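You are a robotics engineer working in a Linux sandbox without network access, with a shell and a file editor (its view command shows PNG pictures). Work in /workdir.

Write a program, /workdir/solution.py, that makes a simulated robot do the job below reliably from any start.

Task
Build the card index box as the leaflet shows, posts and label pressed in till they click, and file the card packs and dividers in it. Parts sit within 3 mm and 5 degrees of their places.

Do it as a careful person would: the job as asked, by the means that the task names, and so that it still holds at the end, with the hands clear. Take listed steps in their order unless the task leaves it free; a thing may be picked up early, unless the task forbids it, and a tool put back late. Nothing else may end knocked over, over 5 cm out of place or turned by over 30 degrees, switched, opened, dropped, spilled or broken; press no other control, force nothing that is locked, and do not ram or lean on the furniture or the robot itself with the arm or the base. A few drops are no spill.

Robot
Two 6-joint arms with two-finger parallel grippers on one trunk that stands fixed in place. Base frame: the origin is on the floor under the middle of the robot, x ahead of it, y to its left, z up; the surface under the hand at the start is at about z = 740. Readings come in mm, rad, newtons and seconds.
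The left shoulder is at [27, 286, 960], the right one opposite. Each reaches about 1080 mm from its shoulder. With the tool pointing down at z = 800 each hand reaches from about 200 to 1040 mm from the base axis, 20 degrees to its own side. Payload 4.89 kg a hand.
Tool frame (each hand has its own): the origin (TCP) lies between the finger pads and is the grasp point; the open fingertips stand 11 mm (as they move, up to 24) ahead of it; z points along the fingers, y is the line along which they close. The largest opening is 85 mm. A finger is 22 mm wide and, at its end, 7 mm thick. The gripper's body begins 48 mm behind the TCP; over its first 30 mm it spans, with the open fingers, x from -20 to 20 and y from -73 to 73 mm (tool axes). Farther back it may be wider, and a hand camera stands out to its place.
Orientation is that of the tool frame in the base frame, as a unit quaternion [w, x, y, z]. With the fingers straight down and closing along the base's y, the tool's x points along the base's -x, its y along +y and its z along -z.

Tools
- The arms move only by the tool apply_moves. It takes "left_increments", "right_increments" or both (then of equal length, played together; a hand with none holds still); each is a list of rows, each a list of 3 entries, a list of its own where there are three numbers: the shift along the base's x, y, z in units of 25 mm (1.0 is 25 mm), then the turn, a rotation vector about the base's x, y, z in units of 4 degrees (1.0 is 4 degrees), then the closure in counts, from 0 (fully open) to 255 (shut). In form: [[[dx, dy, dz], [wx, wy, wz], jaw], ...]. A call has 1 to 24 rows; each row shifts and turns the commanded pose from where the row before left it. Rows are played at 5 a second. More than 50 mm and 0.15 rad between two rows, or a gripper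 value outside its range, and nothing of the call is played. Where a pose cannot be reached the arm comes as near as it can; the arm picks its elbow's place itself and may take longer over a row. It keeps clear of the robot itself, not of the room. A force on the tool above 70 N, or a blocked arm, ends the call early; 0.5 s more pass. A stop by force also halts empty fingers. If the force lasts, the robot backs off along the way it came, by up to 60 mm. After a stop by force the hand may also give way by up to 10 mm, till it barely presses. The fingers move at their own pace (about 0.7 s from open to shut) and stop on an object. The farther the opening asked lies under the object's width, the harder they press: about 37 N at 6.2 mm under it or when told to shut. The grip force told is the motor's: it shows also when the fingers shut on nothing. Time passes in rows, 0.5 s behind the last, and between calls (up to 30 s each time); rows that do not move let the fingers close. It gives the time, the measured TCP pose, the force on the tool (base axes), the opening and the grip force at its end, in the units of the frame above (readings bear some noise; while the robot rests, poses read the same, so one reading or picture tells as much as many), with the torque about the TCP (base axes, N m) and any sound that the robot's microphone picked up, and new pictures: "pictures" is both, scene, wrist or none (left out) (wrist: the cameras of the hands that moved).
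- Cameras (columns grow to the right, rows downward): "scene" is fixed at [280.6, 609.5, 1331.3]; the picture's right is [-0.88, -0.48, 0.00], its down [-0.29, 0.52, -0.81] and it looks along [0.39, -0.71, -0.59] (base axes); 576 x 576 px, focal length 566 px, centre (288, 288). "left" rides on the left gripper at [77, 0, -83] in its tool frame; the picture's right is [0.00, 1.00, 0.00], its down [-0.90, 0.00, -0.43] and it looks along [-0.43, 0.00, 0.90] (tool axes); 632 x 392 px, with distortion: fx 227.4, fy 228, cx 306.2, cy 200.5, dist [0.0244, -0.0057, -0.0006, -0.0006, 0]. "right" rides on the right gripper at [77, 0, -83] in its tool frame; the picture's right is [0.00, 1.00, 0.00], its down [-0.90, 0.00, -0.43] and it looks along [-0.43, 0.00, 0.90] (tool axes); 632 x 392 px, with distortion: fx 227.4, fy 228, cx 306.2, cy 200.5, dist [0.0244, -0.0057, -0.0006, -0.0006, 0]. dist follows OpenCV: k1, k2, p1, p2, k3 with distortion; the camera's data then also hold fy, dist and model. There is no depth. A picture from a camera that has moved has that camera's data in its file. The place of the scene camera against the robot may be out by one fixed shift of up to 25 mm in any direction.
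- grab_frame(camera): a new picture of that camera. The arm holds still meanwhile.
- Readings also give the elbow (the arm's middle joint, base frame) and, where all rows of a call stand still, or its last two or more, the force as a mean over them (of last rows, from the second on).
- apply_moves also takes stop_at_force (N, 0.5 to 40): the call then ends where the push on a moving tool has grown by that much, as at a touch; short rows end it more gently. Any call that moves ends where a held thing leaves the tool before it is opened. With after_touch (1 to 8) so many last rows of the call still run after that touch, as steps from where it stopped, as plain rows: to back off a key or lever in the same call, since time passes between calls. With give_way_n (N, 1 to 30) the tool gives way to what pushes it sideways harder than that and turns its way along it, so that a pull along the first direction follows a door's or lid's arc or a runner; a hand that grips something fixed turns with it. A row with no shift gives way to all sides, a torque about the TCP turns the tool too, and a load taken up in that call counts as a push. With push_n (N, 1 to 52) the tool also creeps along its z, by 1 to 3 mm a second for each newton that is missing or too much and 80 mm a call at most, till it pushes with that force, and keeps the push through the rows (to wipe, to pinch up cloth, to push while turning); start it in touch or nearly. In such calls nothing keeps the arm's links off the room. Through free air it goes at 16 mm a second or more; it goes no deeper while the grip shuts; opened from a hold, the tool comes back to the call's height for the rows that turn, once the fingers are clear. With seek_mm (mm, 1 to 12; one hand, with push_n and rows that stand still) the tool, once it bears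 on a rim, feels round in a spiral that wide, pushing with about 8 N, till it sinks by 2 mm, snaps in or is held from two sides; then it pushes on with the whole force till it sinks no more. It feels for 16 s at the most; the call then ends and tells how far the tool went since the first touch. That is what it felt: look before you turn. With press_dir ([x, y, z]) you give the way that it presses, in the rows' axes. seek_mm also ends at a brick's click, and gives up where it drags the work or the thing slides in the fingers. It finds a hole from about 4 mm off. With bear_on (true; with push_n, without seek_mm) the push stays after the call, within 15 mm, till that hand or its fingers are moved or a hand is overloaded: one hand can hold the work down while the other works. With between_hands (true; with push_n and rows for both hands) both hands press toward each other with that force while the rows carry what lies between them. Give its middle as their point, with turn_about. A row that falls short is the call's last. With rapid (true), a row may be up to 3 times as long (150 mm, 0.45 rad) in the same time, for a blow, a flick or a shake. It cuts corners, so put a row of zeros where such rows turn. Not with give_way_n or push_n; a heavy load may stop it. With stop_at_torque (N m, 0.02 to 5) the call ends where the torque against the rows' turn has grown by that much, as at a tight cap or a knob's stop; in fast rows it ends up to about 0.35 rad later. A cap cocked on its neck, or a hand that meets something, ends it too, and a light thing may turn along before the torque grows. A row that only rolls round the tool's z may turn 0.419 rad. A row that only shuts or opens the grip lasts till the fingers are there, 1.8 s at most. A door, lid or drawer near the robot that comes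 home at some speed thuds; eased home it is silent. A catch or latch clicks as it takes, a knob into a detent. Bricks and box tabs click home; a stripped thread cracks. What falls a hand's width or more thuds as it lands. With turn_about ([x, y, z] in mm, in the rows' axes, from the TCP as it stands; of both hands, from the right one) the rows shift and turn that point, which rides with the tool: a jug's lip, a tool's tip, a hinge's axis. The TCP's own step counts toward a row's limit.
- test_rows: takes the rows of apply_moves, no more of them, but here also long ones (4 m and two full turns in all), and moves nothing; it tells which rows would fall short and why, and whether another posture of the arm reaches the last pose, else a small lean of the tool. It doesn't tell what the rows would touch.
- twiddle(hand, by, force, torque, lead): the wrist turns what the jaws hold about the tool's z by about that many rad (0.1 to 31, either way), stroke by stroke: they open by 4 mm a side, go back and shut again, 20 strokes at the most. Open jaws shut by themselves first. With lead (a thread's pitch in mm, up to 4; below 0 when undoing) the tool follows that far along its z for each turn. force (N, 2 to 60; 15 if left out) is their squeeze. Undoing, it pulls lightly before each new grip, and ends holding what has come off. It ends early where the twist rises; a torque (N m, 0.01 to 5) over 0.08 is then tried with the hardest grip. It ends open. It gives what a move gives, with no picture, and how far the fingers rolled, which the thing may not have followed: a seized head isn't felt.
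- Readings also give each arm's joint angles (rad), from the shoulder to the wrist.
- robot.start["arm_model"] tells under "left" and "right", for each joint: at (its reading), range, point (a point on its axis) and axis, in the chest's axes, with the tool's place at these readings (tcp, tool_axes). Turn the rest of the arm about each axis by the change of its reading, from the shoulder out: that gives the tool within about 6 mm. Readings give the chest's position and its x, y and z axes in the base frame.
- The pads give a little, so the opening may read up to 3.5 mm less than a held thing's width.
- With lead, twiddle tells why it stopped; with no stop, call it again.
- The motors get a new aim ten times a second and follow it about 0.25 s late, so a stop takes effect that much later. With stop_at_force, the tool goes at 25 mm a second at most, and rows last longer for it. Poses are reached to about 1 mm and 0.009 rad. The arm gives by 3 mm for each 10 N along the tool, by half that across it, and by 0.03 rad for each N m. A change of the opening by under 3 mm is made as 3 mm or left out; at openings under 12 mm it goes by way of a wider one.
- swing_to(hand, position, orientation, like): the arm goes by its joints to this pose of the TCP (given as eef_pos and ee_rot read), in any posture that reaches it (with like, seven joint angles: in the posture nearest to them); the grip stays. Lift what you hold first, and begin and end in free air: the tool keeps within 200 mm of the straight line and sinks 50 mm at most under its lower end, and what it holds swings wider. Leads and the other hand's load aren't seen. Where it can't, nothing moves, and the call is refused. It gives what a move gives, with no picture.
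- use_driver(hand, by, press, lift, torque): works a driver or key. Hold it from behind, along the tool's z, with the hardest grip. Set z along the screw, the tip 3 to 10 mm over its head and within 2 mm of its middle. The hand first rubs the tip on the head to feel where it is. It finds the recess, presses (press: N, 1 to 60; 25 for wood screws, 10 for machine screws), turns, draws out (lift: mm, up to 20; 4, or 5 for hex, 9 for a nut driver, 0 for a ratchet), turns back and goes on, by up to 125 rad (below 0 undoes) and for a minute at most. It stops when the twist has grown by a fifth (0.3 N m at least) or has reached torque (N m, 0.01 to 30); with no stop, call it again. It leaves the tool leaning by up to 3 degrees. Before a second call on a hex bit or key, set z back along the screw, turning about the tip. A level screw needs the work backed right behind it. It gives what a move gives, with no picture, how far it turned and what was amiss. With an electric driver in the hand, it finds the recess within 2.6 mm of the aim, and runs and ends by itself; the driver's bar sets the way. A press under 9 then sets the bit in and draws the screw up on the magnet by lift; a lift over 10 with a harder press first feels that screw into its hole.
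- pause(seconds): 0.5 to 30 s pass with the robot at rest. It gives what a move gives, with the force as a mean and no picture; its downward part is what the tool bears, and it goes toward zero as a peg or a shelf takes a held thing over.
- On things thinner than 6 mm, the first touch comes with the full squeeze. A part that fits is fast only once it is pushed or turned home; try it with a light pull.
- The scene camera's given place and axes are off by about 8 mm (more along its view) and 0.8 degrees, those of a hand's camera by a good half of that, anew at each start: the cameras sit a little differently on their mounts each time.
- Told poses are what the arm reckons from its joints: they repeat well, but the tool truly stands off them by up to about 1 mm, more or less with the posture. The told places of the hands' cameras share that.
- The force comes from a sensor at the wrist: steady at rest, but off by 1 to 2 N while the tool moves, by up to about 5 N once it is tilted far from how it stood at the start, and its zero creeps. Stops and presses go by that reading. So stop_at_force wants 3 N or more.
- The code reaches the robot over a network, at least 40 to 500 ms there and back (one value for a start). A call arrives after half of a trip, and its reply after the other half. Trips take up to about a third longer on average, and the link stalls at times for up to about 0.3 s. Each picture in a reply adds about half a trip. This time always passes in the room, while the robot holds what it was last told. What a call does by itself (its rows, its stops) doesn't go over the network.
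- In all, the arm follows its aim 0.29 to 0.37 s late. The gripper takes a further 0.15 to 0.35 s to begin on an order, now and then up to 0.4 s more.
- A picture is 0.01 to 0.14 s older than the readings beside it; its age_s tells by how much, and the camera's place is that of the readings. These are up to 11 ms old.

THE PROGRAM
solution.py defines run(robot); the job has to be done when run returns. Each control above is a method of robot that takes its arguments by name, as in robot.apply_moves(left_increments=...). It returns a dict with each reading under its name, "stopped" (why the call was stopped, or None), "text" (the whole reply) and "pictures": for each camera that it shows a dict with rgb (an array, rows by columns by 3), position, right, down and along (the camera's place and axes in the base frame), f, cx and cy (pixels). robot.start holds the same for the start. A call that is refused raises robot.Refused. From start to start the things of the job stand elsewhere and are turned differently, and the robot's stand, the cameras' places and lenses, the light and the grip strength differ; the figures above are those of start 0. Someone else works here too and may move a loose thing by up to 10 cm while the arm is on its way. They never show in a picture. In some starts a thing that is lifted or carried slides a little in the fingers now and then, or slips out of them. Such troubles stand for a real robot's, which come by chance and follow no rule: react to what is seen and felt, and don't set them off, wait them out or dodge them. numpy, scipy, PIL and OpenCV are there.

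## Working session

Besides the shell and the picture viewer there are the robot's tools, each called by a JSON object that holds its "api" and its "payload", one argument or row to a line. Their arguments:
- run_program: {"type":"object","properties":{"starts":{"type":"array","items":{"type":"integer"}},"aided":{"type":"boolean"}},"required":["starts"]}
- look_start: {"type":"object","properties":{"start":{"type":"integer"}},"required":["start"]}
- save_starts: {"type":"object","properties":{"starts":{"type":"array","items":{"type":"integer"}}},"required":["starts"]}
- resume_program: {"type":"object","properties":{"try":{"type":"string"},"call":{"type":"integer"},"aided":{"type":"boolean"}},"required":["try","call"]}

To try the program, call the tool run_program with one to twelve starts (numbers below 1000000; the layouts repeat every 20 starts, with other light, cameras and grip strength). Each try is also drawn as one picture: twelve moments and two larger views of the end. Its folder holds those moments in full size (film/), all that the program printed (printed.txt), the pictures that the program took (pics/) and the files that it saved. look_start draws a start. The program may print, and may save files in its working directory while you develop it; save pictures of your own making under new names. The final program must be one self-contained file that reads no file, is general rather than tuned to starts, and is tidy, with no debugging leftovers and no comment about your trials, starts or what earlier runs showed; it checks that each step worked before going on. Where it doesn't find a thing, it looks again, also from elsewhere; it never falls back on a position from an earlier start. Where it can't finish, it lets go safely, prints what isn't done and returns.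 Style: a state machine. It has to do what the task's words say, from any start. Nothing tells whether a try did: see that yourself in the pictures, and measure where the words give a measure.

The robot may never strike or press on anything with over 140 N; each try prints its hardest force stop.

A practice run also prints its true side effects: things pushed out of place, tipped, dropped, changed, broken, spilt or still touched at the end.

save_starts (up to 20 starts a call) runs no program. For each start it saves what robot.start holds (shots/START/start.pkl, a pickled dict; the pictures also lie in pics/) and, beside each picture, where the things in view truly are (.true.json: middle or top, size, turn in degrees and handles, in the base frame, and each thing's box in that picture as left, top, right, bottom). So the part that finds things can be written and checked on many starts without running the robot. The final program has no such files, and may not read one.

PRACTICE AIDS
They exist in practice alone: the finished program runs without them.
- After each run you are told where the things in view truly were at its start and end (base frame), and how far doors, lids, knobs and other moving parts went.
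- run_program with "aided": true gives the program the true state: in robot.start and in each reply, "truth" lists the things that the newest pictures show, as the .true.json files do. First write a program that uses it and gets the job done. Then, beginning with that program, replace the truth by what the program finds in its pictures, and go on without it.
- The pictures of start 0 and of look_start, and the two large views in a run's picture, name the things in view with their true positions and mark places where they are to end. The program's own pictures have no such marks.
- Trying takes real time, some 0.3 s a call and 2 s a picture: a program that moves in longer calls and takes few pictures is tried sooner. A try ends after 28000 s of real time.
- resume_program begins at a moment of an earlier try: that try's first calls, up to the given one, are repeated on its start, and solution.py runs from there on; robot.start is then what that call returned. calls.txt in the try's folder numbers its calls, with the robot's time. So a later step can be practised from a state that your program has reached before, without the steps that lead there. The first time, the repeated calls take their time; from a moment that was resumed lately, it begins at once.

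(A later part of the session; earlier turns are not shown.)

```bash
cd /workdir; cat src/c_vision.py src/d_kit.py
```

```text
# --------------------------------------------------------------------------
# Seeing: shapes are fitted to the edges in a hand camera's picture
# --------------------------------------------------------------------------

PROFILE_STEP = 0.5  # pixels between the samples across an edge
SEARCH_CELL = 3.0  # mm between the places tried in a search over the table
FAINTEST_EDGE = 0.02  # change of colour per pixel, as a share of the brightness


def chroma(rgb):
    """Log red and log blue over green: a colour without its brightness."""
    logs = np.log(np.maximum(np.asarray(rgb, np.float32), 0) + 8)
    return logs[..., [0, 2]] - logs[..., [1]]


def has_paint(chromas, paint):
    along = chromas @ paint / length(paint)
    across = chromas @ [-paint[1], paint[0]] / length(paint)
    return (along > 0.4 * length(paint)) & (np.abs(across) < 0.4 * along + 0.02)


class View:
    """A picture, with the camera that took it and the things that may hide others in it."""

    def __init__(self, picture, tool, mount, gap, white, bodies):
        self.rgb = np.asarray(picture["rgb"], np.float32)
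        self.focal = np.array([picture["f"], picture.get("fy", picture["f"])], float)
        self.centre = np.array([picture["cx"], picture["cy"]], float)
        self.distortion = np.array(picture.get("dist", np.zeros(5)), float)
        self.tool, self.camera, self.gap, self.gripper = tool, tool @ mount, gap, gripper_shape(gap).boxes
        self.white, self.bodies = white, bodies
        self.is_mask = False

    @property
    def eye(self):
        return self.camera[:3, 3]

    def mask(self, paint):
        """The same view, bright where it shows this colour and black elsewhere."""
        chromas = chroma(cv2.GaussianBlur(self.rgb, (0, 0), 0.6)) - self.white
        level = np.clip(chromas @ paint / (paint @ paint) / 0.3 - 1.5, 0, 1) * has_paint(chromas, paint)
        view = copy.copy(self)
        view.rgb, view.is_mask = np.repeat(100 * level[..., None], 3, 2).astype(np.float32), True
        return view

    def project(self, points):
        """Pixels of points in the room, and whether they lie in the picture."""
        local = transform(inverse(self.camera), points)
        depth = np.maximum(local[..., 2], 1.0)
        x, y = np.clip(local[..., 0] / depth, -2, 2), np.clip(local[..., 1] / depth, -2, 2)
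        k1, k2, p1, p2, k3 = self.distortion
        r2 = x * x + y * y
        radial = 1 + r2 * (k1 + r2 * (k2 + r2 * k3))
        pixels = np.stack([x * radial + 2 * p1 * x * y + p2 * (r2 + 2 * x * x),
                           y * radial + p1 * (r2 + 2 * y * y) + 2 * p2 * x * y], -1) * self.focal + self.centre
        limit = np.array(self.rgb.shape[1::-1]) - 5
        return pixels, (local[..., 2] > 20) & np.all((pixels > 4) & (pixels < limit), -1)

    def pixel_rate(self, points, normals):
        """Pixels that each point moves along its normal for a millimetre along the room's axes."""
        pixels = self.project(points)[0]
        return np.stack([((self.project(points + 0.1 * axis)[0] - pixels) * normals).sum(1) * 10
                         for axis in np.eye(3)], 1)

    def rays(self, pixels):
        """Unit vectors in the room along which these pixels look."""
        level = cv2.undistortPoints(((pixels - self.centre) / self.focal).reshape(-1, 1, 2), np.eye(3), self.distortion)
        return unit(np.c_[level[:, 0], np.ones(len(level))] @ self.camera[:3, :3].T)

    def free_share(self, points, pose, boxes, margin):
        """How much of the line of sight to each point is free of the boxes: 1 if all of it."""
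        eye = transform(inverse(pose), self.eye)
        rays = transform(inverse(pose), points) - eye
        rays[np.abs(rays) < 1e-9] = 1e-9
        share = np.ones(len(points))
        for low, high in boxes:
            a, b = (low - margin - eye) / rays, (high + margin - eye) / rays
            enter, leave = np.minimum(a, b).max(1), np.maximum(a, b).min(1)
            share = np.where((enter < leave) & (leave > 0), np.minimum(share, enter), share)
        return share

    def sight(self, points, owner=None, own=True):
        """The same for all that is known to stand in the room."""
        shares = [self.free_share(points, body.pose, body.shape.boxes, -0.1 if body is owner else 0.6)
                  for body in self.bodies if body.known and (own or body is not owner)]
        return np.min([self.free_share(points, self.tool, self.gripper, 1.0), *shares], axis=0)

    def hidden(self, points, owner=None, own=True):
        return self.sight(points, owner, own) < 1

    def colours(self, pixels):
        pixels = pixels.astype(np.float32)
        return cv2.remap(self.rgb, pixels[..., 0], pixels[..., 1], cv2.INTER_CUBIC, borderMode=cv2.BORDER_REPLICATE)

    def paint_share(self, body, points=None):
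        """The share of a body's visible area, or of some points on it, that has its colour."""
        points = transform(body.pose, body.shape.inner if points is None else points)
        pixels, inside = self.project(points)
        inside &= ~self.hidden(points, body, own=False)
        if inside.sum() < 8:
            return 0.0
        return has_paint(chroma(self.colours(pixels[None, inside])[0]) - self.white, body.paint).mean()


class Edges:
    """The colour changes across the visible edges of some bodies, within `reach` pixels."""

    def __init__(self, view, bodies, reach):
        self.view = view
        columns = zip(*(self.visible(body) for body in bodies))
        self.points, tangents, dark, self.expected = (np.concatenate(column) for column in columns)
        pixels = view.project(self.points)[0]
        along = view.project(self.points + 0.2 * tangents)[0] - pixels
        along /= np.maximum(np.linalg.norm(along, axis=1, keepdims=True), 1e-9)
        self.normals = np.c_[-along[:, 1], along[:, 0]]
        self.rate = view.pixel_rate(self.points, self.normals)
        self.offsets = np.arange(-reach - 2, reach + 2.01, PROFILE_STEP)
        self.strength = np.zeros((len(pixels), len(self.offsets)))
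        if len(pixels):
            across = pixels[:, None] + self.normals[:, None] * self.offsets[:, None]
            profile = sum(view.colours(across + step * along[:, None]) for step in (-1, 0, 1)) / 3
            slope = gaussian_filter1d(profile, 1.2, axis=1, order=1, mode="nearest") / PROFILE_STEP
            grey = slope @ [0.3, 0.55, 0.15]
            self.strength = np.sqrt(grey ** 2 + 0.25 * ((slope - grey[..., None]) ** 2).sum(2))
            self.strength[grey * (self.rate * dark).sum(1)[:, None] > 0] = 0
            self.strength /= profile.mean((1, 2))[:, None] + 25

    def visible(self, body):
        shape, pose = body.shape, body.pose
        to_eye = transform(inverse(pose), self.view.eye) - shape.points
        to_eye /= np.linalg.norm(to_eye, axis=1, keepdims=True)
        front1, front2 = (shape.face1 * to_eye).sum(1) > 0, (shape.face2 * to_eye).sum(1) > 0
        outline, flat = front1 != front2, np.all(shape.face1 == shape.face2, 1)
        points = transform(pose, shape.points)
        keep = (front1 | front2) & self.view.project(points)[1] & (np.abs((shape.tangents * to_eye).sum(1)) < 0.985)
        keep[keep] = ~self.view.hidden(points[keep], body)
        dark = shape.dark * (outline | flat)[:, None]
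        if self.view.is_mask:
            keep, dark = keep & outline, shape.face1 + shape.face2
        return (points[keep], shape.tangents[keep] @ pose[:3, :3].T, dark[keep] @ pose[:3, :3].T,
                (outline | shape.marked)[keep])

    def jacobian(self, frame):
        """Pixels that each sample moves for a shift along and a turn about the frame's axes."""
        arms = self.points - frame[:3, 3]
        return np.c_[self.rate @ frame[:3, :3], np.cross(arms, self.rate) @ frame[:3, :3]]

    def peaks(self, reach):
        """For each sample, the offset and the strength of the most likely edge near it."""
        before, here, after = self.strength[:, :-2], self.strength[:, 1:-1], self.strength[:, 2:]
        offsets = self.offsets[1:-1]
        is_peak = (here > before) & (here >= after) & (here > FAINTEST_EDGE) & (np.abs(offsets) <= reach)
        merit = is_peak * np.sqrt(here) * np.exp(-(offsets / reach) ** 2)
        best = np.arange(len(here)), merit.argmax(1)
        bend = np.minimum(before[best] - 2 * here[best] + after[best], -1e-9)
        offset = offsets[best[1]] + PROFILE_STEP * np.clip((before[best] - after[best]) / (2 * bend), -0.5, 0.5)
        return offset, here[best] * is_peak[best]


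def count_edges(views, bodies):
    """How many edge samples the pictures show in place, and how many they should show."""
    found = expected = 0
    for view in views:
        edges = Edges(view, bodies, 1.5)
        offset, strength = edges.peaks(1.5)
        found += np.sum((strength > 0) & (np.abs(offset) < 0.8) & edges.expected)
        expected += edges.expected.sum()
    return found, expected


def support(views, bodies):
    """The share of the expected edge samples that the pictures show in place."""
    found, expected = count_edges(views, bodies)
    return found / (expected + 5)


def scan(view, bodies, moved, spread, centre=np.eye(4)):
    """Moves a body to where the edges agree best, among poses spread about its own."""
    spread = np.asarray(spread, float)
    frame = moved.pose @ centre
    probe = Edges(view, bodies, 0)
    if len(probe.points) < 10:
        return
    reach = min(np.percentile(np.abs(probe.jacobian(frame)) @ spread, 90), 40)
    edges = Edges(view, bodies, math.ceil(reach))
    jacobian = edges.jacobian(frame)[edges.expected]
    merit = edges.strength[edges.expected]
    merit = merit / (merit + 4 * FAINTEST_EDGE)
    cloud = qmc.Sobol(6, seed=0).random(2048) * 2 - 1
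    best = np.zeros(6)
    for scale in (1.0, 0.25):
        blurred = maximum_filter1d(merit, 1 + 2 * round(reach * scale / 8), axis=1)
        steps = np.vstack([best, best + cloud * spread * scale])
        columns = np.rint((steps @ jacobian.T - edges.offsets[0]) / PROFILE_STEP).astype(int)
        scores = blurred[np.arange(len(merit)), np.clip(columns, 0, len(edges.offsets) - 1)].sum(1)
        best = steps[scores.argmax()]
    moved.local = moved.local @ centre @ from_vector(best) @ inverse(centre)


def fit(views, bodies, moved, sigma, spread=None, centre=np.eye(4)):
    """Fits the pose of one body to some pictures, by the edges of all the given bodies.

    `sigma` tells how far the pose may leave what it was, `spread` how far it is first
    searched for; both are in the body's frame, moved to `centre`.  Gives the support."""
    prior = moved.local @ centre
    stiffness = 1 / np.asarray(sigma, float) ** 2
    if spread is not None:
        scan(views[0], bodies, moved, spread, centre)
    for reach in (3.0, 2.0, 1.5, 1.5):
        sets = [Edges(view, bodies, reach) for view in views]
        columns = zip(*((*edges.peaks(reach), edges.expected, edges.jacobian(moved.pose @ centre)) for edges in sets))
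        offset, strength, expected, jacobian = (np.concatenate(column) for column in columns)
        if len(offset) < 10:
            return 0.0
        trust = np.where(expected, 1.0, 0.3) * strength / (strength + 2 * FAINTEST_EDGE)
        drift = to_vector(inverse(prior) @ moved.local @ centre)
        step = np.zeros(6)
        for _ in range(4):
            weight = trust / (1 + ((offset - jacobian @ step) / (0.25 * reach)) ** 2) / 0.6 ** 2
            normal = jacobian.T @ (jacobian * weight[:, None]) + np.diag(stiffness)
            step = np.linalg.solve(normal, jacobian.T @ (weight * offset) - stiffness * drift)
        moved.local = moved.local @ centre @ from_vector(step) @ inverse(centre)
    return support(views, bodies)


def finger_offset(view):
    """How far the middle between the open fingers is seen beside the tool's axis."""
    view = copy.copy(view)
    view.gripper, view.bodies = [], []
    pads = Body("pads", pads_shape(view.gap), local=view.tool)
    fit([view], [pads], pads, (0.5, 2, 1, 1e-4, 1e-4, 1e-4), (0, 1.5, 0, 0, 0, 0))
    return (inverse(view.tool) @ pads.pose)[1, 3]


def search_grid(view):
    """Level points under the camera, SEARCH_CELL apart."""
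    origin = view.eye[:2] + view.camera[:2, 2] * 150
    rows, columns = np.mgrid[-150:150, -150:150] * SEARCH_CELL
    return np.stack([origin[0] + columns, origin[1] + rows, np.zeros(rows.shape)], -1)


def best_poses(grid, scores_by_yaw, count):
    """The level poses with the highest scores, a little apart from each other."""
    best, best_yaw = np.full(grid.shape[:2], -np.inf), np.zeros(grid.shape[:2])
    for yaw, score in scores_by_yaw:
        best_yaw[score > best] = yaw
        best = np.maximum(best, score)
    poses = []
    for _ in range(count):
        row, column = np.unravel_index(best.argmax(), best.shape)
        poses.append(shift(*grid[row, column]) @ turn(z=best_yaw[row, column]))
        best[max(row - 5, 0):row + 6, max(column - 5, 0):column + 6] = -np.inf
    return poses


def outline_matches(view, body, count):
    """Level moves of a body, from the origin, that put its top's outline on edges of its colour."""
    grid = search_grid(view)
    points = grid + transform(body.pose, [0, 0, body.shape.size[2]])
    pixels, inside = view.project(points)
    inside &= view.free_share(points.reshape(-1, 3), view.tool, view.gripper, 4.0).reshape(inside.shape) == 1
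    feature = chroma(view.colours(pixels)) @ body.paint / length(body.paint)
    feature -= 0.7 * np.log(np.maximum(view.colours(pixels).mean(2), 0) + 8)
    slope = np.stack(np.gradient(cv2.GaussianBlur(feature, (0, 0), 1.0))[::-1], -1)
    slope *= (inside / (np.linalg.norm(slope, axis=2) + 0.05))[..., None]
    slope = cv2.GaussianBlur(slope.astype(np.float32), (0, 0), 1.0)

    half = body.shape.size[:2] / 2
    radius = math.ceil(length(half) / SEARCH_CELL) + 3
    y, x = np.mgrid[-radius:radius + 1, -radius:radius + 1] * SEARCH_CELL

    def score(yaw):
        u, v = x * math.cos(yaw) + y * math.sin(yaw), y * math.cos(yaw) - x * math.sin(yaw)
        mask = np.clip(0.5 - np.maximum(np.abs(u) - half[0], np.abs(v) - half[1]) / SEARCH_CELL, 0, 1)
        template = np.stack(np.gradient(mask)[::-1], -1).astype(np.float32)
        return np.pad(cv2.matchTemplate(slope, template, cv2.TM_CCORR), radius)

    return best_poses(grid, ((yaw, score(yaw)) for yaw in np.arange(0, 180, 3) * DEG), count)


def paint_matches(view, bodies, count):
    """Level moves of some bodies, from the origin, that put most of them on their own colours."""
    grid, border = search_grid(view), 80
    chromas = chroma(cv2.GaussianBlur(view.rgb, (0, 0), 0.7)) - view.white
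    samples = []
    for body in bodies:
        mask = cv2.GaussianBlur(has_paint(chromas, body.paint).astype(np.float32), (0, 0), 1.5)
        for point in transform(body.pose, body.shape.inner[:64 // 2 ** (len(bodies) // 3)]):
            pixels, inside = view.project(grid + [0, 0, point[2]])
            layer = cv2.remap(mask, pixels.astype(np.float32), None, cv2.INTER_LINEAR) * inside
            samples.append((point, np.pad(layer, border)))

    def score(yaw):
        total, spin = np.zeros(grid.shape[:2], np.float32), turn(z=yaw)
        for point, layer in samples:
            column, row = np.rint(transform(spin, point)[:2] / SEARCH_CELL).astype(int) + border
            total += layer[row:row + len(total), column:column + len(total)]
        return total

    return best_poses(grid, ((yaw, score(yaw)) for yaw in np.arange(0, 360, 3) * DEG), count)


def solve_mount(samples, mount, table):
    """Hand-eye calibration from pairs of (tool pose, pose of the base in the camera).

    Gives the camera's pose in the tool, the base's pose and the largest misfit in mm."""
    first = samples[-1][0] @ mount @ samples[-1][1]
    base = levelled(first, table)

    def misfits(x):
        cameras = (base @ from_vector(x[6:]) @ inverse(seen) for _, seen in samples)
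        tools = (camera @ inverse(mount @ from_vector(x[:6])) for camera in cameras)
        return np.array([to_vector(inverse(told) @ tool) for (told, _), tool in zip(samples, tools)])

    def residuals(x):
        return np.r_[(misfits(x) / np.repeat([0.25, 0.0015], 3)).ravel(),
                     x / np.r_[6, 6, 6, 0.015, 0.015, 0.015, 50, 50, 1.0, 0.003, 0.003, 1]]

    x = least_squares(residuals, np.zeros(12), x_scale=np.tile(np.repeat([1, 0.005], 3), 2)).x
    worst = np.linalg.norm(misfits(x)[:, :3], axis=1).max()
    return mount @ from_vector(x[:6]), base @ from_vector(x[6:]), worst


# --------------------------------------------------------------------------
# The kit, and the steps of the leaflet
# --------------------------------------------------------------------------

TABLE = 740.0

# Chroma of each colour, against that of the table.
PAINT = {"base": (0.21, -0.11), "post": (0.31, -0.45), "label": (0.2, -0.75), "panel": (0.08, -0.16),
         "green pack": (-0.24, -0.31), "blue pack": (-0.21, 0.23), "pink pack": (0.34, 0.12),
         "green divider": (-0.72, -0.46), "blue divider": (-0.35, 0.65), "red divider": (0.8, 0.0)}


@dataclass(frozen=True)
class Kind:
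    """How the parts of one kind are handled."""
    side: str  # the hand that fetches them
    depth: float  # how far the fingertips reach below the top
    opening: float  # of the fingers on the way to the part
    entry: float  # height over the seat at which the part meets what guides it
    push: float  # N with which it is slid in
    slack: tuple  # by how much its slot in the rack is longer and wider
    sway: float  # how far it may lean in a slot
    lean: float = 0.0  # it goes in leaning forward, which leaves room for the finger behind it
    pitch: float = 0.0  # it goes in with one corner first
    clicks: bool = False


POST = Kind("right", 22, 32, 8, 6, (1.5, 1.5), 0.01, clicks=True)
LABEL = Kind("right", 14, 22, 8, 6, (1.5, 1.0), 0.03, clicks=True)
PANEL = Kind("left", 17, 20, 60, 4, (2.0, 0.6), 0.05)
PACK = Kind("right", 12, 36, 4, 5, (2.0, 2.0), 0.005, lean=6.5 * DEG)
DIVIDER = Kind("left", 14, 28, 8, 4, (2.0, 0.6), 0.05, pitch=5 * DEG)


class Part(Body):
    """A part, with its slot in a rack and its seat in the base."""

    def __init__(self, name, kind, shape, paint, rack, slot, seat, grip_x=0.0):
        super().__init__(name, shape, np.array(PAINT[paint]), rack, shift(*slot, RACK_FLOOR))
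        self.kind, self.rack, self.slot, self.seat, self.grip_x = kind, rack, self.local, seat, grip_x
        self.is_handed = kind is DIVIDER and grip_x != 0  # its tab tells its front from its back
        self.done = False
        self.last_seen = None  # its pose before it was lost

    def lose(self):
        if self.known:
            self.last_seen = self.pose
        self.parent, self.local, self.done = None, None, False

    def grips(self):
        """The tool in the part's frame, for the two ways round to hold it from above by its faces."""
        height = self.shape.size[2] - self.kind.depth + fingertip_reach(self.shape.size[1])
        return [shift(self.grip_x, 0, height) @ turn(z=yaw) @ DOWN for yaw in (0, math.pi)]


class Kit:
    def __init__(self):
        self.base = Body("base", base_shape(), np.array(PAINT["base"]))
        self.card_rack = Body("card rack", None)
        self.panel_rack = Body("panel rack", None)
        self.parts = [*self.posts(), self.label(), *self.panels(), *self.cards()]
        for rack, height in ((self.card_rack, 14), (self.panel_rack, 18)):
            rack.shape = rack_shape(height, self.on(rack))
        self.holders = [self.base, self.card_rack, self.panel_rack]
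        self.bodies = [*self.holders, *self.parts]
        self.back = None  # the x at which the leaflet stands

    def posts(self):
        corners = [(x, y) for y in (POST_BACK, POST_FRONT) for x in (-POST_X, POST_X)]
        for number, (slot_x, (x, y)) in enumerate(zip((-66, -22, 22, 66), corners), 1):
            yield Part(f"post {number}", POST, post_shape(), "post", self.card_rack, (slot_x, -60),
                       shift(x, y, SOCKET_FLOOR))

    def label(self):
        return Part("label holder", LABEL, label_shape(), "label", self.card_rack, (0, -118),
                    shift(0, LABEL_Y, SOCKET_FLOOR))

    def panels(self):
        middle = (POST_FRONT + POST_BACK) / 2
        for name, span, slot_y, seat in (("back", 141, -126, shift(0, POST_BACK, BASE_TOP)),
                                         ("front", 141, -42, shift(0, POST_FRONT, BASE_TOP)),
                                         ("left", 115, -84, shift(-POST_X, middle, BASE_TOP) @ turn(z=90 * DEG)),
                                         ("right", 115, 0, shift(POST_X, middle, BASE_TOP) @ turn(z=-90 * DEG))):
            yield Part(f"{name} panel", PANEL, panel_shape(span), "panel", self.panel_rack,
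                       (0, slot_y), seat)

    def cards(self):
        """From the back to the front: a pack, then the divider before it."""
        for row, (pack, divider) in enumerate((("green", "green"), ("blue", "blue"), ("pink", "red"))):
            pack, divider, tab = f"{pack} pack", f"{divider} divider", 42 * (1 - row)
            yield Part(pack, PACK, pack_shape(), pack, self.card_rack, (0, 2 + 56 * row),
                       shift(0, BAY_Y[row], BAY_FLOOR), grip_x=42 if row == 2 else 0)
            yield Part(divider, DIVIDER, divider_shape(tab), divider, self.panel_rack, (0, 126 - 42 * row),
                       shift(0, SLIT_Y[row], SOCKET_FLOOR), grip_x=tab)

    def on(self, holder):
        return [part for part in self.parts if part.parent is holder]

    def others(self, part):
        return [other for other in self.parts if other.known and other is not part]
```

```bash
cd /workdir; cat src/e_hand.py src/f_finding.py
```

```text
# --------------------------------------------------------------------------
# The hands
# --------------------------------------------------------------------------

FAST, CAREFUL, GENTLE = 40.0, 12.0, 0.7  # mm for each row
ROW_TURN = 0.12  # rad for each row
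SIDE_STIFFNESS = 6.7  # N for each mm that the arm gives across the tool
JAW_GAPS, JAW_COUNTS = (0, 2.8, 8.4, 18.5, 28.3, 45.1, 65.2, 85.1), (255, 245, 230, 200, 170, 120, 60, 0)
WIDEST = 85.0
FULL_SQUEEZE = 8.0  # mm under a thing's width

ARM_AXIS = (60.0, 420.0, 960.0)  # where the left arm swivels, at the height of its shoulder
WRIST_BEHIND, WRIST_ASIDE, WRIST_LINK, ARM_REACH = 242.0, 134.0, 100.0, 810.0
ROLL_LIMIT = 170 * DEG

TRAVEL_HEIGHT = 975.0  # of the TCP: whatever it holds clears all things on the table
PARKING = (600.0, 420.0, 1120.0)
CLEAR_SIGHT = 12 * DEG  # the camera's free line of sight, from the tool's z toward the fingers


class Trouble(Exception):
    """The job cannot go on."""


class Slipped(Exception):
    """The part has left the fingers of either hand."""


def camera_pose(picture):
    pose = shift(*picture["position"])
    pose[:3, :3] = Rotation.from_matrix(np.c_[picture["right"], picture["down"], picture["along"]]).as_matrix()
    return pose


def narrowest(width):
    """The least opening that the fingers read while they hold a thing of this width."""
    return max(width - 3.5, width / 2)


class Hand:
    """One arm with its gripper and its camera."""

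    def __init__(self, robot, side, kit):
        self.robot, self.side, self.kit = robot, side, kit
        self.sign = 1 if side == "left" else -1
        self.clicked = False
        self.holding = 0.0  # the width of what the fingers hold
        self.take(robot.start)
        self.aim, self.jaw = self.pose, 0
        self.told_mount = self.mount = inverse(self.pose) @ camera_pose(robot.start["pictures"][side])
        self.white = np.zeros(2)

    def take(self, reply):
        w, x, y, z = reply[f"{self.side}_ee_rot"]
        self.pose = shift(*reply[f"{self.side}_eef_pos"])
        self.pose[:3, :3] = Rotation.from_quat([x, y, z, w]).as_matrix()
        self.force = np.array(reply.get(f"{self.side}_mean force", reply[f"{self.side}_wrist_force"]), float)
        self.gap, self.squeeze = reply[f"{self.side}_finger_gap"], reply[f"{self.side}_gripper_force"]
        self.reply = reply
        self.clicked |= "snap" in reply.get("heard", "")

    # ---- what the arm can reach

    def wrist(self, pose):
        """Where the wrist is from the arm's axis, and the level direction in which the arm stretches."""
        wrist = transform(pose, [0, 0, -WRIST_BEHIND]) - np.multiply(ARM_AXIS, [1, self.sign, 1])
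        swivel = self.sign * math.asin(min(WRIST_ASIDE / length(wrist[:2]), 1))
        return wrist, unit(turn(z=swivel)[:3, :2] @ wrist[:2])

    def overreach(self, pose):
        """How far a tool pose has to move toward the arm's axis to be within reach."""
        wrist, outward = self.wrist(pose)
        link = WRIST_LINK * unit([-pose[2, 2], pose[:3, 2] @ outward])
        farthest = math.hypot(math.sqrt(max(ARM_REACH ** 2 - (wrist[2] - link[1]) ** 2, 0)) + link[0], WRIST_ASIDE)
        return unit([*wrist[:2], 0]) * min(farthest - length(wrist[:2]), 0)

    def roll(self, pose):
        """The angle of the last joint."""
        unrolled = np.cross(np.cross(EZ, self.wrist(pose)[1]), pose[:3, 2])
        return math.atan2(-unrolled @ pose[:3, 1], unrolled @ pose[:3, 0])

    def reaches(self, pose):
        return abs(self.roll(pose)) < ROLL_LIMIT and not self.overreach(pose).any()

    # ---- moving

    def rows_to(self, target, speed):
        """Rows from the aim to the target: in a straight line, as far as that is within reach."""
        start, rows = self.aim, []
        step = target[:3, 3] - start[:3, 3]
        spin = Rotation.from_matrix(target[:3, :3] @ start[:3, :3].T).as_rotvec()
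        count = max(1, math.ceil(length(step) / speed), math.ceil(length(spin) / ROW_TURN))
        for share in np.arange(1, count + 1) / count:
            pose = turn(*spin * share) @ start
            pose[:3, 3] = start[:3, 3] + step * share
            pose[:3, 3] += self.overreach(pose)
            stride = pose[:3, 3] - self.aim[:3, 3]
            parts = max(1, math.ceil(length(stride) / 48))
            rows += [[(stride / parts / 25).tolist(), (spin / count / parts / (4 * DEG)).tolist(), self.jaw]] * parts
            self.aim = pose
        return rows

    def still(self, count):
        return [[[0, 0, 0], [0, 0, 0], self.jaw]] * count

    def play(self, rows, **options):
        """Plays rows, and tells whether they ran to their end."""
        for first in range(0, len(rows), 24):
            self.take(self.robot.apply_moves(**{f"{self.side}_increments": rows[first:first + 24]}, **options))
            stopped = self.reply["stopped"] or "out of reach" * ("out of reach" in self.reply["text"])
            if stopped or "push_n" in options:
                self.aim = self.pose
            if "left the tool" in stopped or (self.holding and self.gap < narrowest(self.holding)):
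                self.holding = 0.0
                raise Slipped
            if stopped:
                return False
        return True

    def move(self, *targets, speed=FAST, **options):
        return self.play([row for target in targets for row in self.rows_to(target, speed)], **options)

    def home_in(self, target, speed):
        """Moves to the target, and makes up for what the arm falls short of it."""
        self.move(target, speed=speed)
        for _ in range(3):
            error = target[:3, 3] - self.pose[:3, 3]
            if np.all(np.abs(error @ target[:3, :3]) < (1.2, 0.5, 0.7)):
                break
            self.move(shift(*error) @ self.aim, speed=speed)

    def travel(self, target, height=TRAVEL_HEIGHT):
        """Up, across and down, with the last joint turning the way that is free."""
        start, end = (shift(z=max(height - pose[2, 3], 0)) @ pose for pose in (self.aim, target))
        middle = shift(*(start[:3, 3] + end[:3, 3]) / 2) @ DOWN
        middle = middle @ turn(z=(self.roll(start) + self.roll(end)) / 2 - self.roll(middle))
        step = to_vector(inverse(self.aim) @ target)
        way = [start, middle, end] if height and (length(step[:2]) > 20 or length(step[3:]) > 0.2) else []
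        if not self.move(*way, target):
            raise Trouble(f"the {self.side} arm was stopped on its way")

    def load(self):
        """The weight on the hand, at rest."""
        self.play(self.still(3))
        return -self.force[2]

    def park(self):
        self.travel(shift(PARKING[0], PARKING[1] * self.sign, PARKING[2]) @ DOWN)

    # ---- gripping

    def set_opening(self, gap):
        self.jaw = int(round(np.interp(gap, JAW_GAPS, JAW_COUNTS)))

    def open_to(self, gap):
        self.holding = 0.0
        self.set_opening(gap)
        self.play(self.still(4))

    def close_on(self, width):
        """Closes the fingers with their full force, and tells whether they hold something of this width."""
        self.open_to(max(width - FULL_SQUEEZE, 0))
        if narrowest(width) < self.gap < width + 1.5:
            self.holding = self.gap
        return bool(self.holding)

    def let_go(self):
        """Opens the fingers a little if they press on anything, and draws them back."""
        if self.holding or self.squeeze > 1:
            self.open_to(self.gap + 12)
        self.move(self.aim @ shift(z=-50), speed=CAREFUL)

    # ---- looking

    def facing(self, point, distance, tool):
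        """The tool pose, turned like `tool`, from which the camera has a free sight of a point."""
        sight = self.mount[:3, 3] + distance * np.array([-math.sin(CLEAR_SIGHT), 0, math.cos(CLEAR_SIGHT)])
        return shift(*(point - transform(tool, sight))) @ tool

    def look(self):
        self.play(self.still(1), pictures="wrist")
        picture = self.reply["pictures"][self.side]
        self.aim = self.pose = camera_pose(picture) @ inverse(self.told_mount)
        return View(picture, self.pose, self.mount, self.gap, self.white, self.kit.bodies)


# --------------------------------------------------------------------------
# Finding the things that stand on the table
# --------------------------------------------------------------------------

SURVEY_PLACES = ((650, 0), (740, 0), (560, 0), (650, 130), (650, -130))
SURVEY_DISTANCE = 400.0
CALIBRATION_VIEWS = ((0, 0), (85, 18), (85, -12), (0, 18), (-85, -12), (-85, 18))  # yaw and tilt, degrees

# How far a pose may be off: shifts along and turns about the thing's x, y and z
ON_TABLE = (20, 20, 0.05, 0.0002, 0.0002, 0.2)
ANYHOW = (10, 10, 10, 0.2, 0.2, 0.2)
UNCALIBRATED = (20, 20, 10, 0.03, 0.03, 0.2)
CLOSE = (2, 2, 1, 0, 0, 0.015)
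NEAR = (8, 8, 3, 0, 0, 0.05)
WIDE = (14, 14, 8, 0, 0, 0.06)
HELD_ASKEW = (5, 4, 5, 0.04, 0.06, 0.04)
IN_HAND = (0.4, 0.05, 0.02, 0.0005, 0.002, 0.0005)


def track(view, kit, holder):
    """Fits a thing that stands on the table to a new picture, and tells whether it is there."""
    before, results = holder.local, []
    bodies = [holder] + [part for part in kit.on(holder) if part.kind.sway < 0.04]
    for spread, handicap in ((CLOSE, 0.0), (NEAR, 0.05)):
        holder.local = levelled(before, TABLE)
        results.append((fit([view], bodies, holder, ON_TABLE, spread) - handicap, holder.local))
    edges, best = max(results, key=lambda result: result[0])
    found = edges > (0.55 if holder is kit.base else 0.45)
    holder.local = best if found else before
    return found


def search_view(view, kit, holder):
    """Searches a whole picture for a thing that stands on the table, with all that it holds."""
    bodies = [holder] + kit.on(holder)
    painted = [body for body in bodies if body.paint is not None]
    if not painted:
        return False
    before, holder.local = holder.local, shift(z=TABLE)
    if holder is kit.base:
        moves = [move @ turn(z=quarter * 90 * DEG) for move in outline_matches(view, holder, 2)
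                 for quarter in range(4)]
    else:
        moves = paint_matches(view, [body for body in painted if length(body.paint) > 0.3], 3)
    results = []
    for move in moves:
        holder.local = move @ shift(z=TABLE)
        edges = fit([view], bodies, holder, (20, 20, 5, 0.01, 0.01, 0.2), WIDE)
        results.append((edges + np.mean([view.paint_share(body) for body in painted]), edges, holder.local))
    score, edges, best = max(results, key=lambda result: result[0])
    found = edges > (0.75 if holder is kit.base else 0.5) and score > 1.1
    holder.local = levelled(best, TABLE) if found else before
    return found


def search(hand, holder):
    """Looks over the table from one place after another, and tells whether the thing was found."""
    across = 0 if holder is hand.kit.base else 220 * hand.sign
    if not hand.holding:
        hand.set_opening(WIDEST)
    for x, y in SURVEY_PLACES:
        hand.travel(hand.facing([x, across + y, TABLE], SURVEY_DISTANCE, turn(y=CLEAR_SIGHT) @ DOWN))
        view = hand.look()
        if not hand.white.any():
            hand.white = view.white = np.median(chroma(view.rgb[:len(view.rgb) // 2]), axis=(0, 1))
        if search_view(view, hand.kit, holder):
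            return True
    return False


def calibrate_camera(hand):
    """Measures how the camera sits on the hand, by looking at the base from several sides."""
    base, samples, views = hand.kit.base, [], []
    for yaw, tilt in CALIBRATION_VIEWS:
        target = hand.facing(transform(base.pose, [0, 0, BASE_TOP]), 190, turn(z=yaw * DEG) @ turn(y=tilt * DEG) @ DOWN)
        if samples:
            hand.move(target)
        else:
            hand.travel(target)
        view = hand.look()
        base.local = levelled(base.pose, TABLE)
        if fit([view], [base], base, UNCALIBRATED, WIDE) < 0.7:
            return False
        samples.append((view.tool, inverse(view.camera) @ base.pose))
        hand.mount, base.local, misfit = solve_mount(samples, hand.told_mount, TABLE)
        if misfit > 0.8:
            return False
        views.append(view)
    for view in views:
        view.camera = view.tool @ hand.mount
    hand.mount = shift(y=-np.median([finger_offset(view) for view in views])) @ hand.mount
    return True


def stands_in_place(view, part):
    """Fits a part that stands in a slot, and tells whether it is there."""
    sway, play = part.kind.sway, part.kind.slack[0] / 2
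    edges = fit([view], [part], part, (play, 1, 0.02, sway, 0.0002, 0.01), (play, 2, 0, 1.2 * sway, 0, 0.01))
    return edges > 0.6 or (edges > 0.4 and part.kind is not PANEL and view.paint_share(part) > 0.6)


def find_in_hand(views, part, hand):
    """Fits a part that may have slid or turned between the pads, and tells whether it is there."""
    before, results = part.local, []
    pinch = inverse(before) @ shift(z=fingertip_reach(hand.gap) - 5)
    for x, z, pitch in product((0, -8, 8), (0, 8), (0, -7, 7, -14, 14)):
        part.local = before @ pinch @ shift(x, 0, z) @ turn(y=pitch * DEG) @ inverse(pinch)
        results.append((fit(views, [part], part, ANYHOW, HELD_ASKEW, pinch), part.local))
    edges, best = max(results, key=lambda result: result[0])
    part.local = best if edges > 0.6 else before
    return edges > 0.6


def fit_sag(view, part, slide):
    """Fits a held part whose lowest corner has slid this far: straight down, or by turning between the pads."""
    before, results = part.local, []
    pinch = shift(part.grip_x, 0, part.shape.size[2] - part.kind.depth / 2)
    ends = np.outer((-0.5, 0.5), EX * part.shape.size[0])
    for pitch in np.arange(-9, 9.1, 0.5):
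        turned = pinch @ turn(y=pitch * DEG) @ inverse(pinch)
        straight = slide + transform(turned, ends)[:, 2].min()
        if straight > -1:
            part.local = before @ shift(z=-straight) @ turned
            results.append((fit([view], [part], part, IN_HAND, centre=pinch) - 0.01 * abs(pitch), part.local))
    part.local = max(results, key=lambda result: result[0])[1]


def lean_of(view, divider):
    """How far a divider leans back in its slit, by the outline of its colour."""
    mask, rim, results = view.mask(divider.paint), shift(z=divider.kind.entry), []
    for lean in np.arange(-7, 7.1, 0.25) * DEG:
        divider.local = divider.seat @ rim @ shift(y=SLIT_PLAY * np.sign(lean)) @ turn(x=-lean) @ inverse(rim)
        results.append((support([view, mask], [divider]), lean, divider.local))
    _, lean, divider.local = max(results, key=lambda result: result[0])
    return lean


def is_filed(view, divider):
    """Whether a divider stands in its slit.  Between two packs, only its top edge shows."""
    lean_of(view, divider)
    top = divider.shape.points[divider.shape.points[:, 2] >= TAB_FOOT]
    return view.paint_share(divider, top * [1, 0, 1]) > 0.6
```

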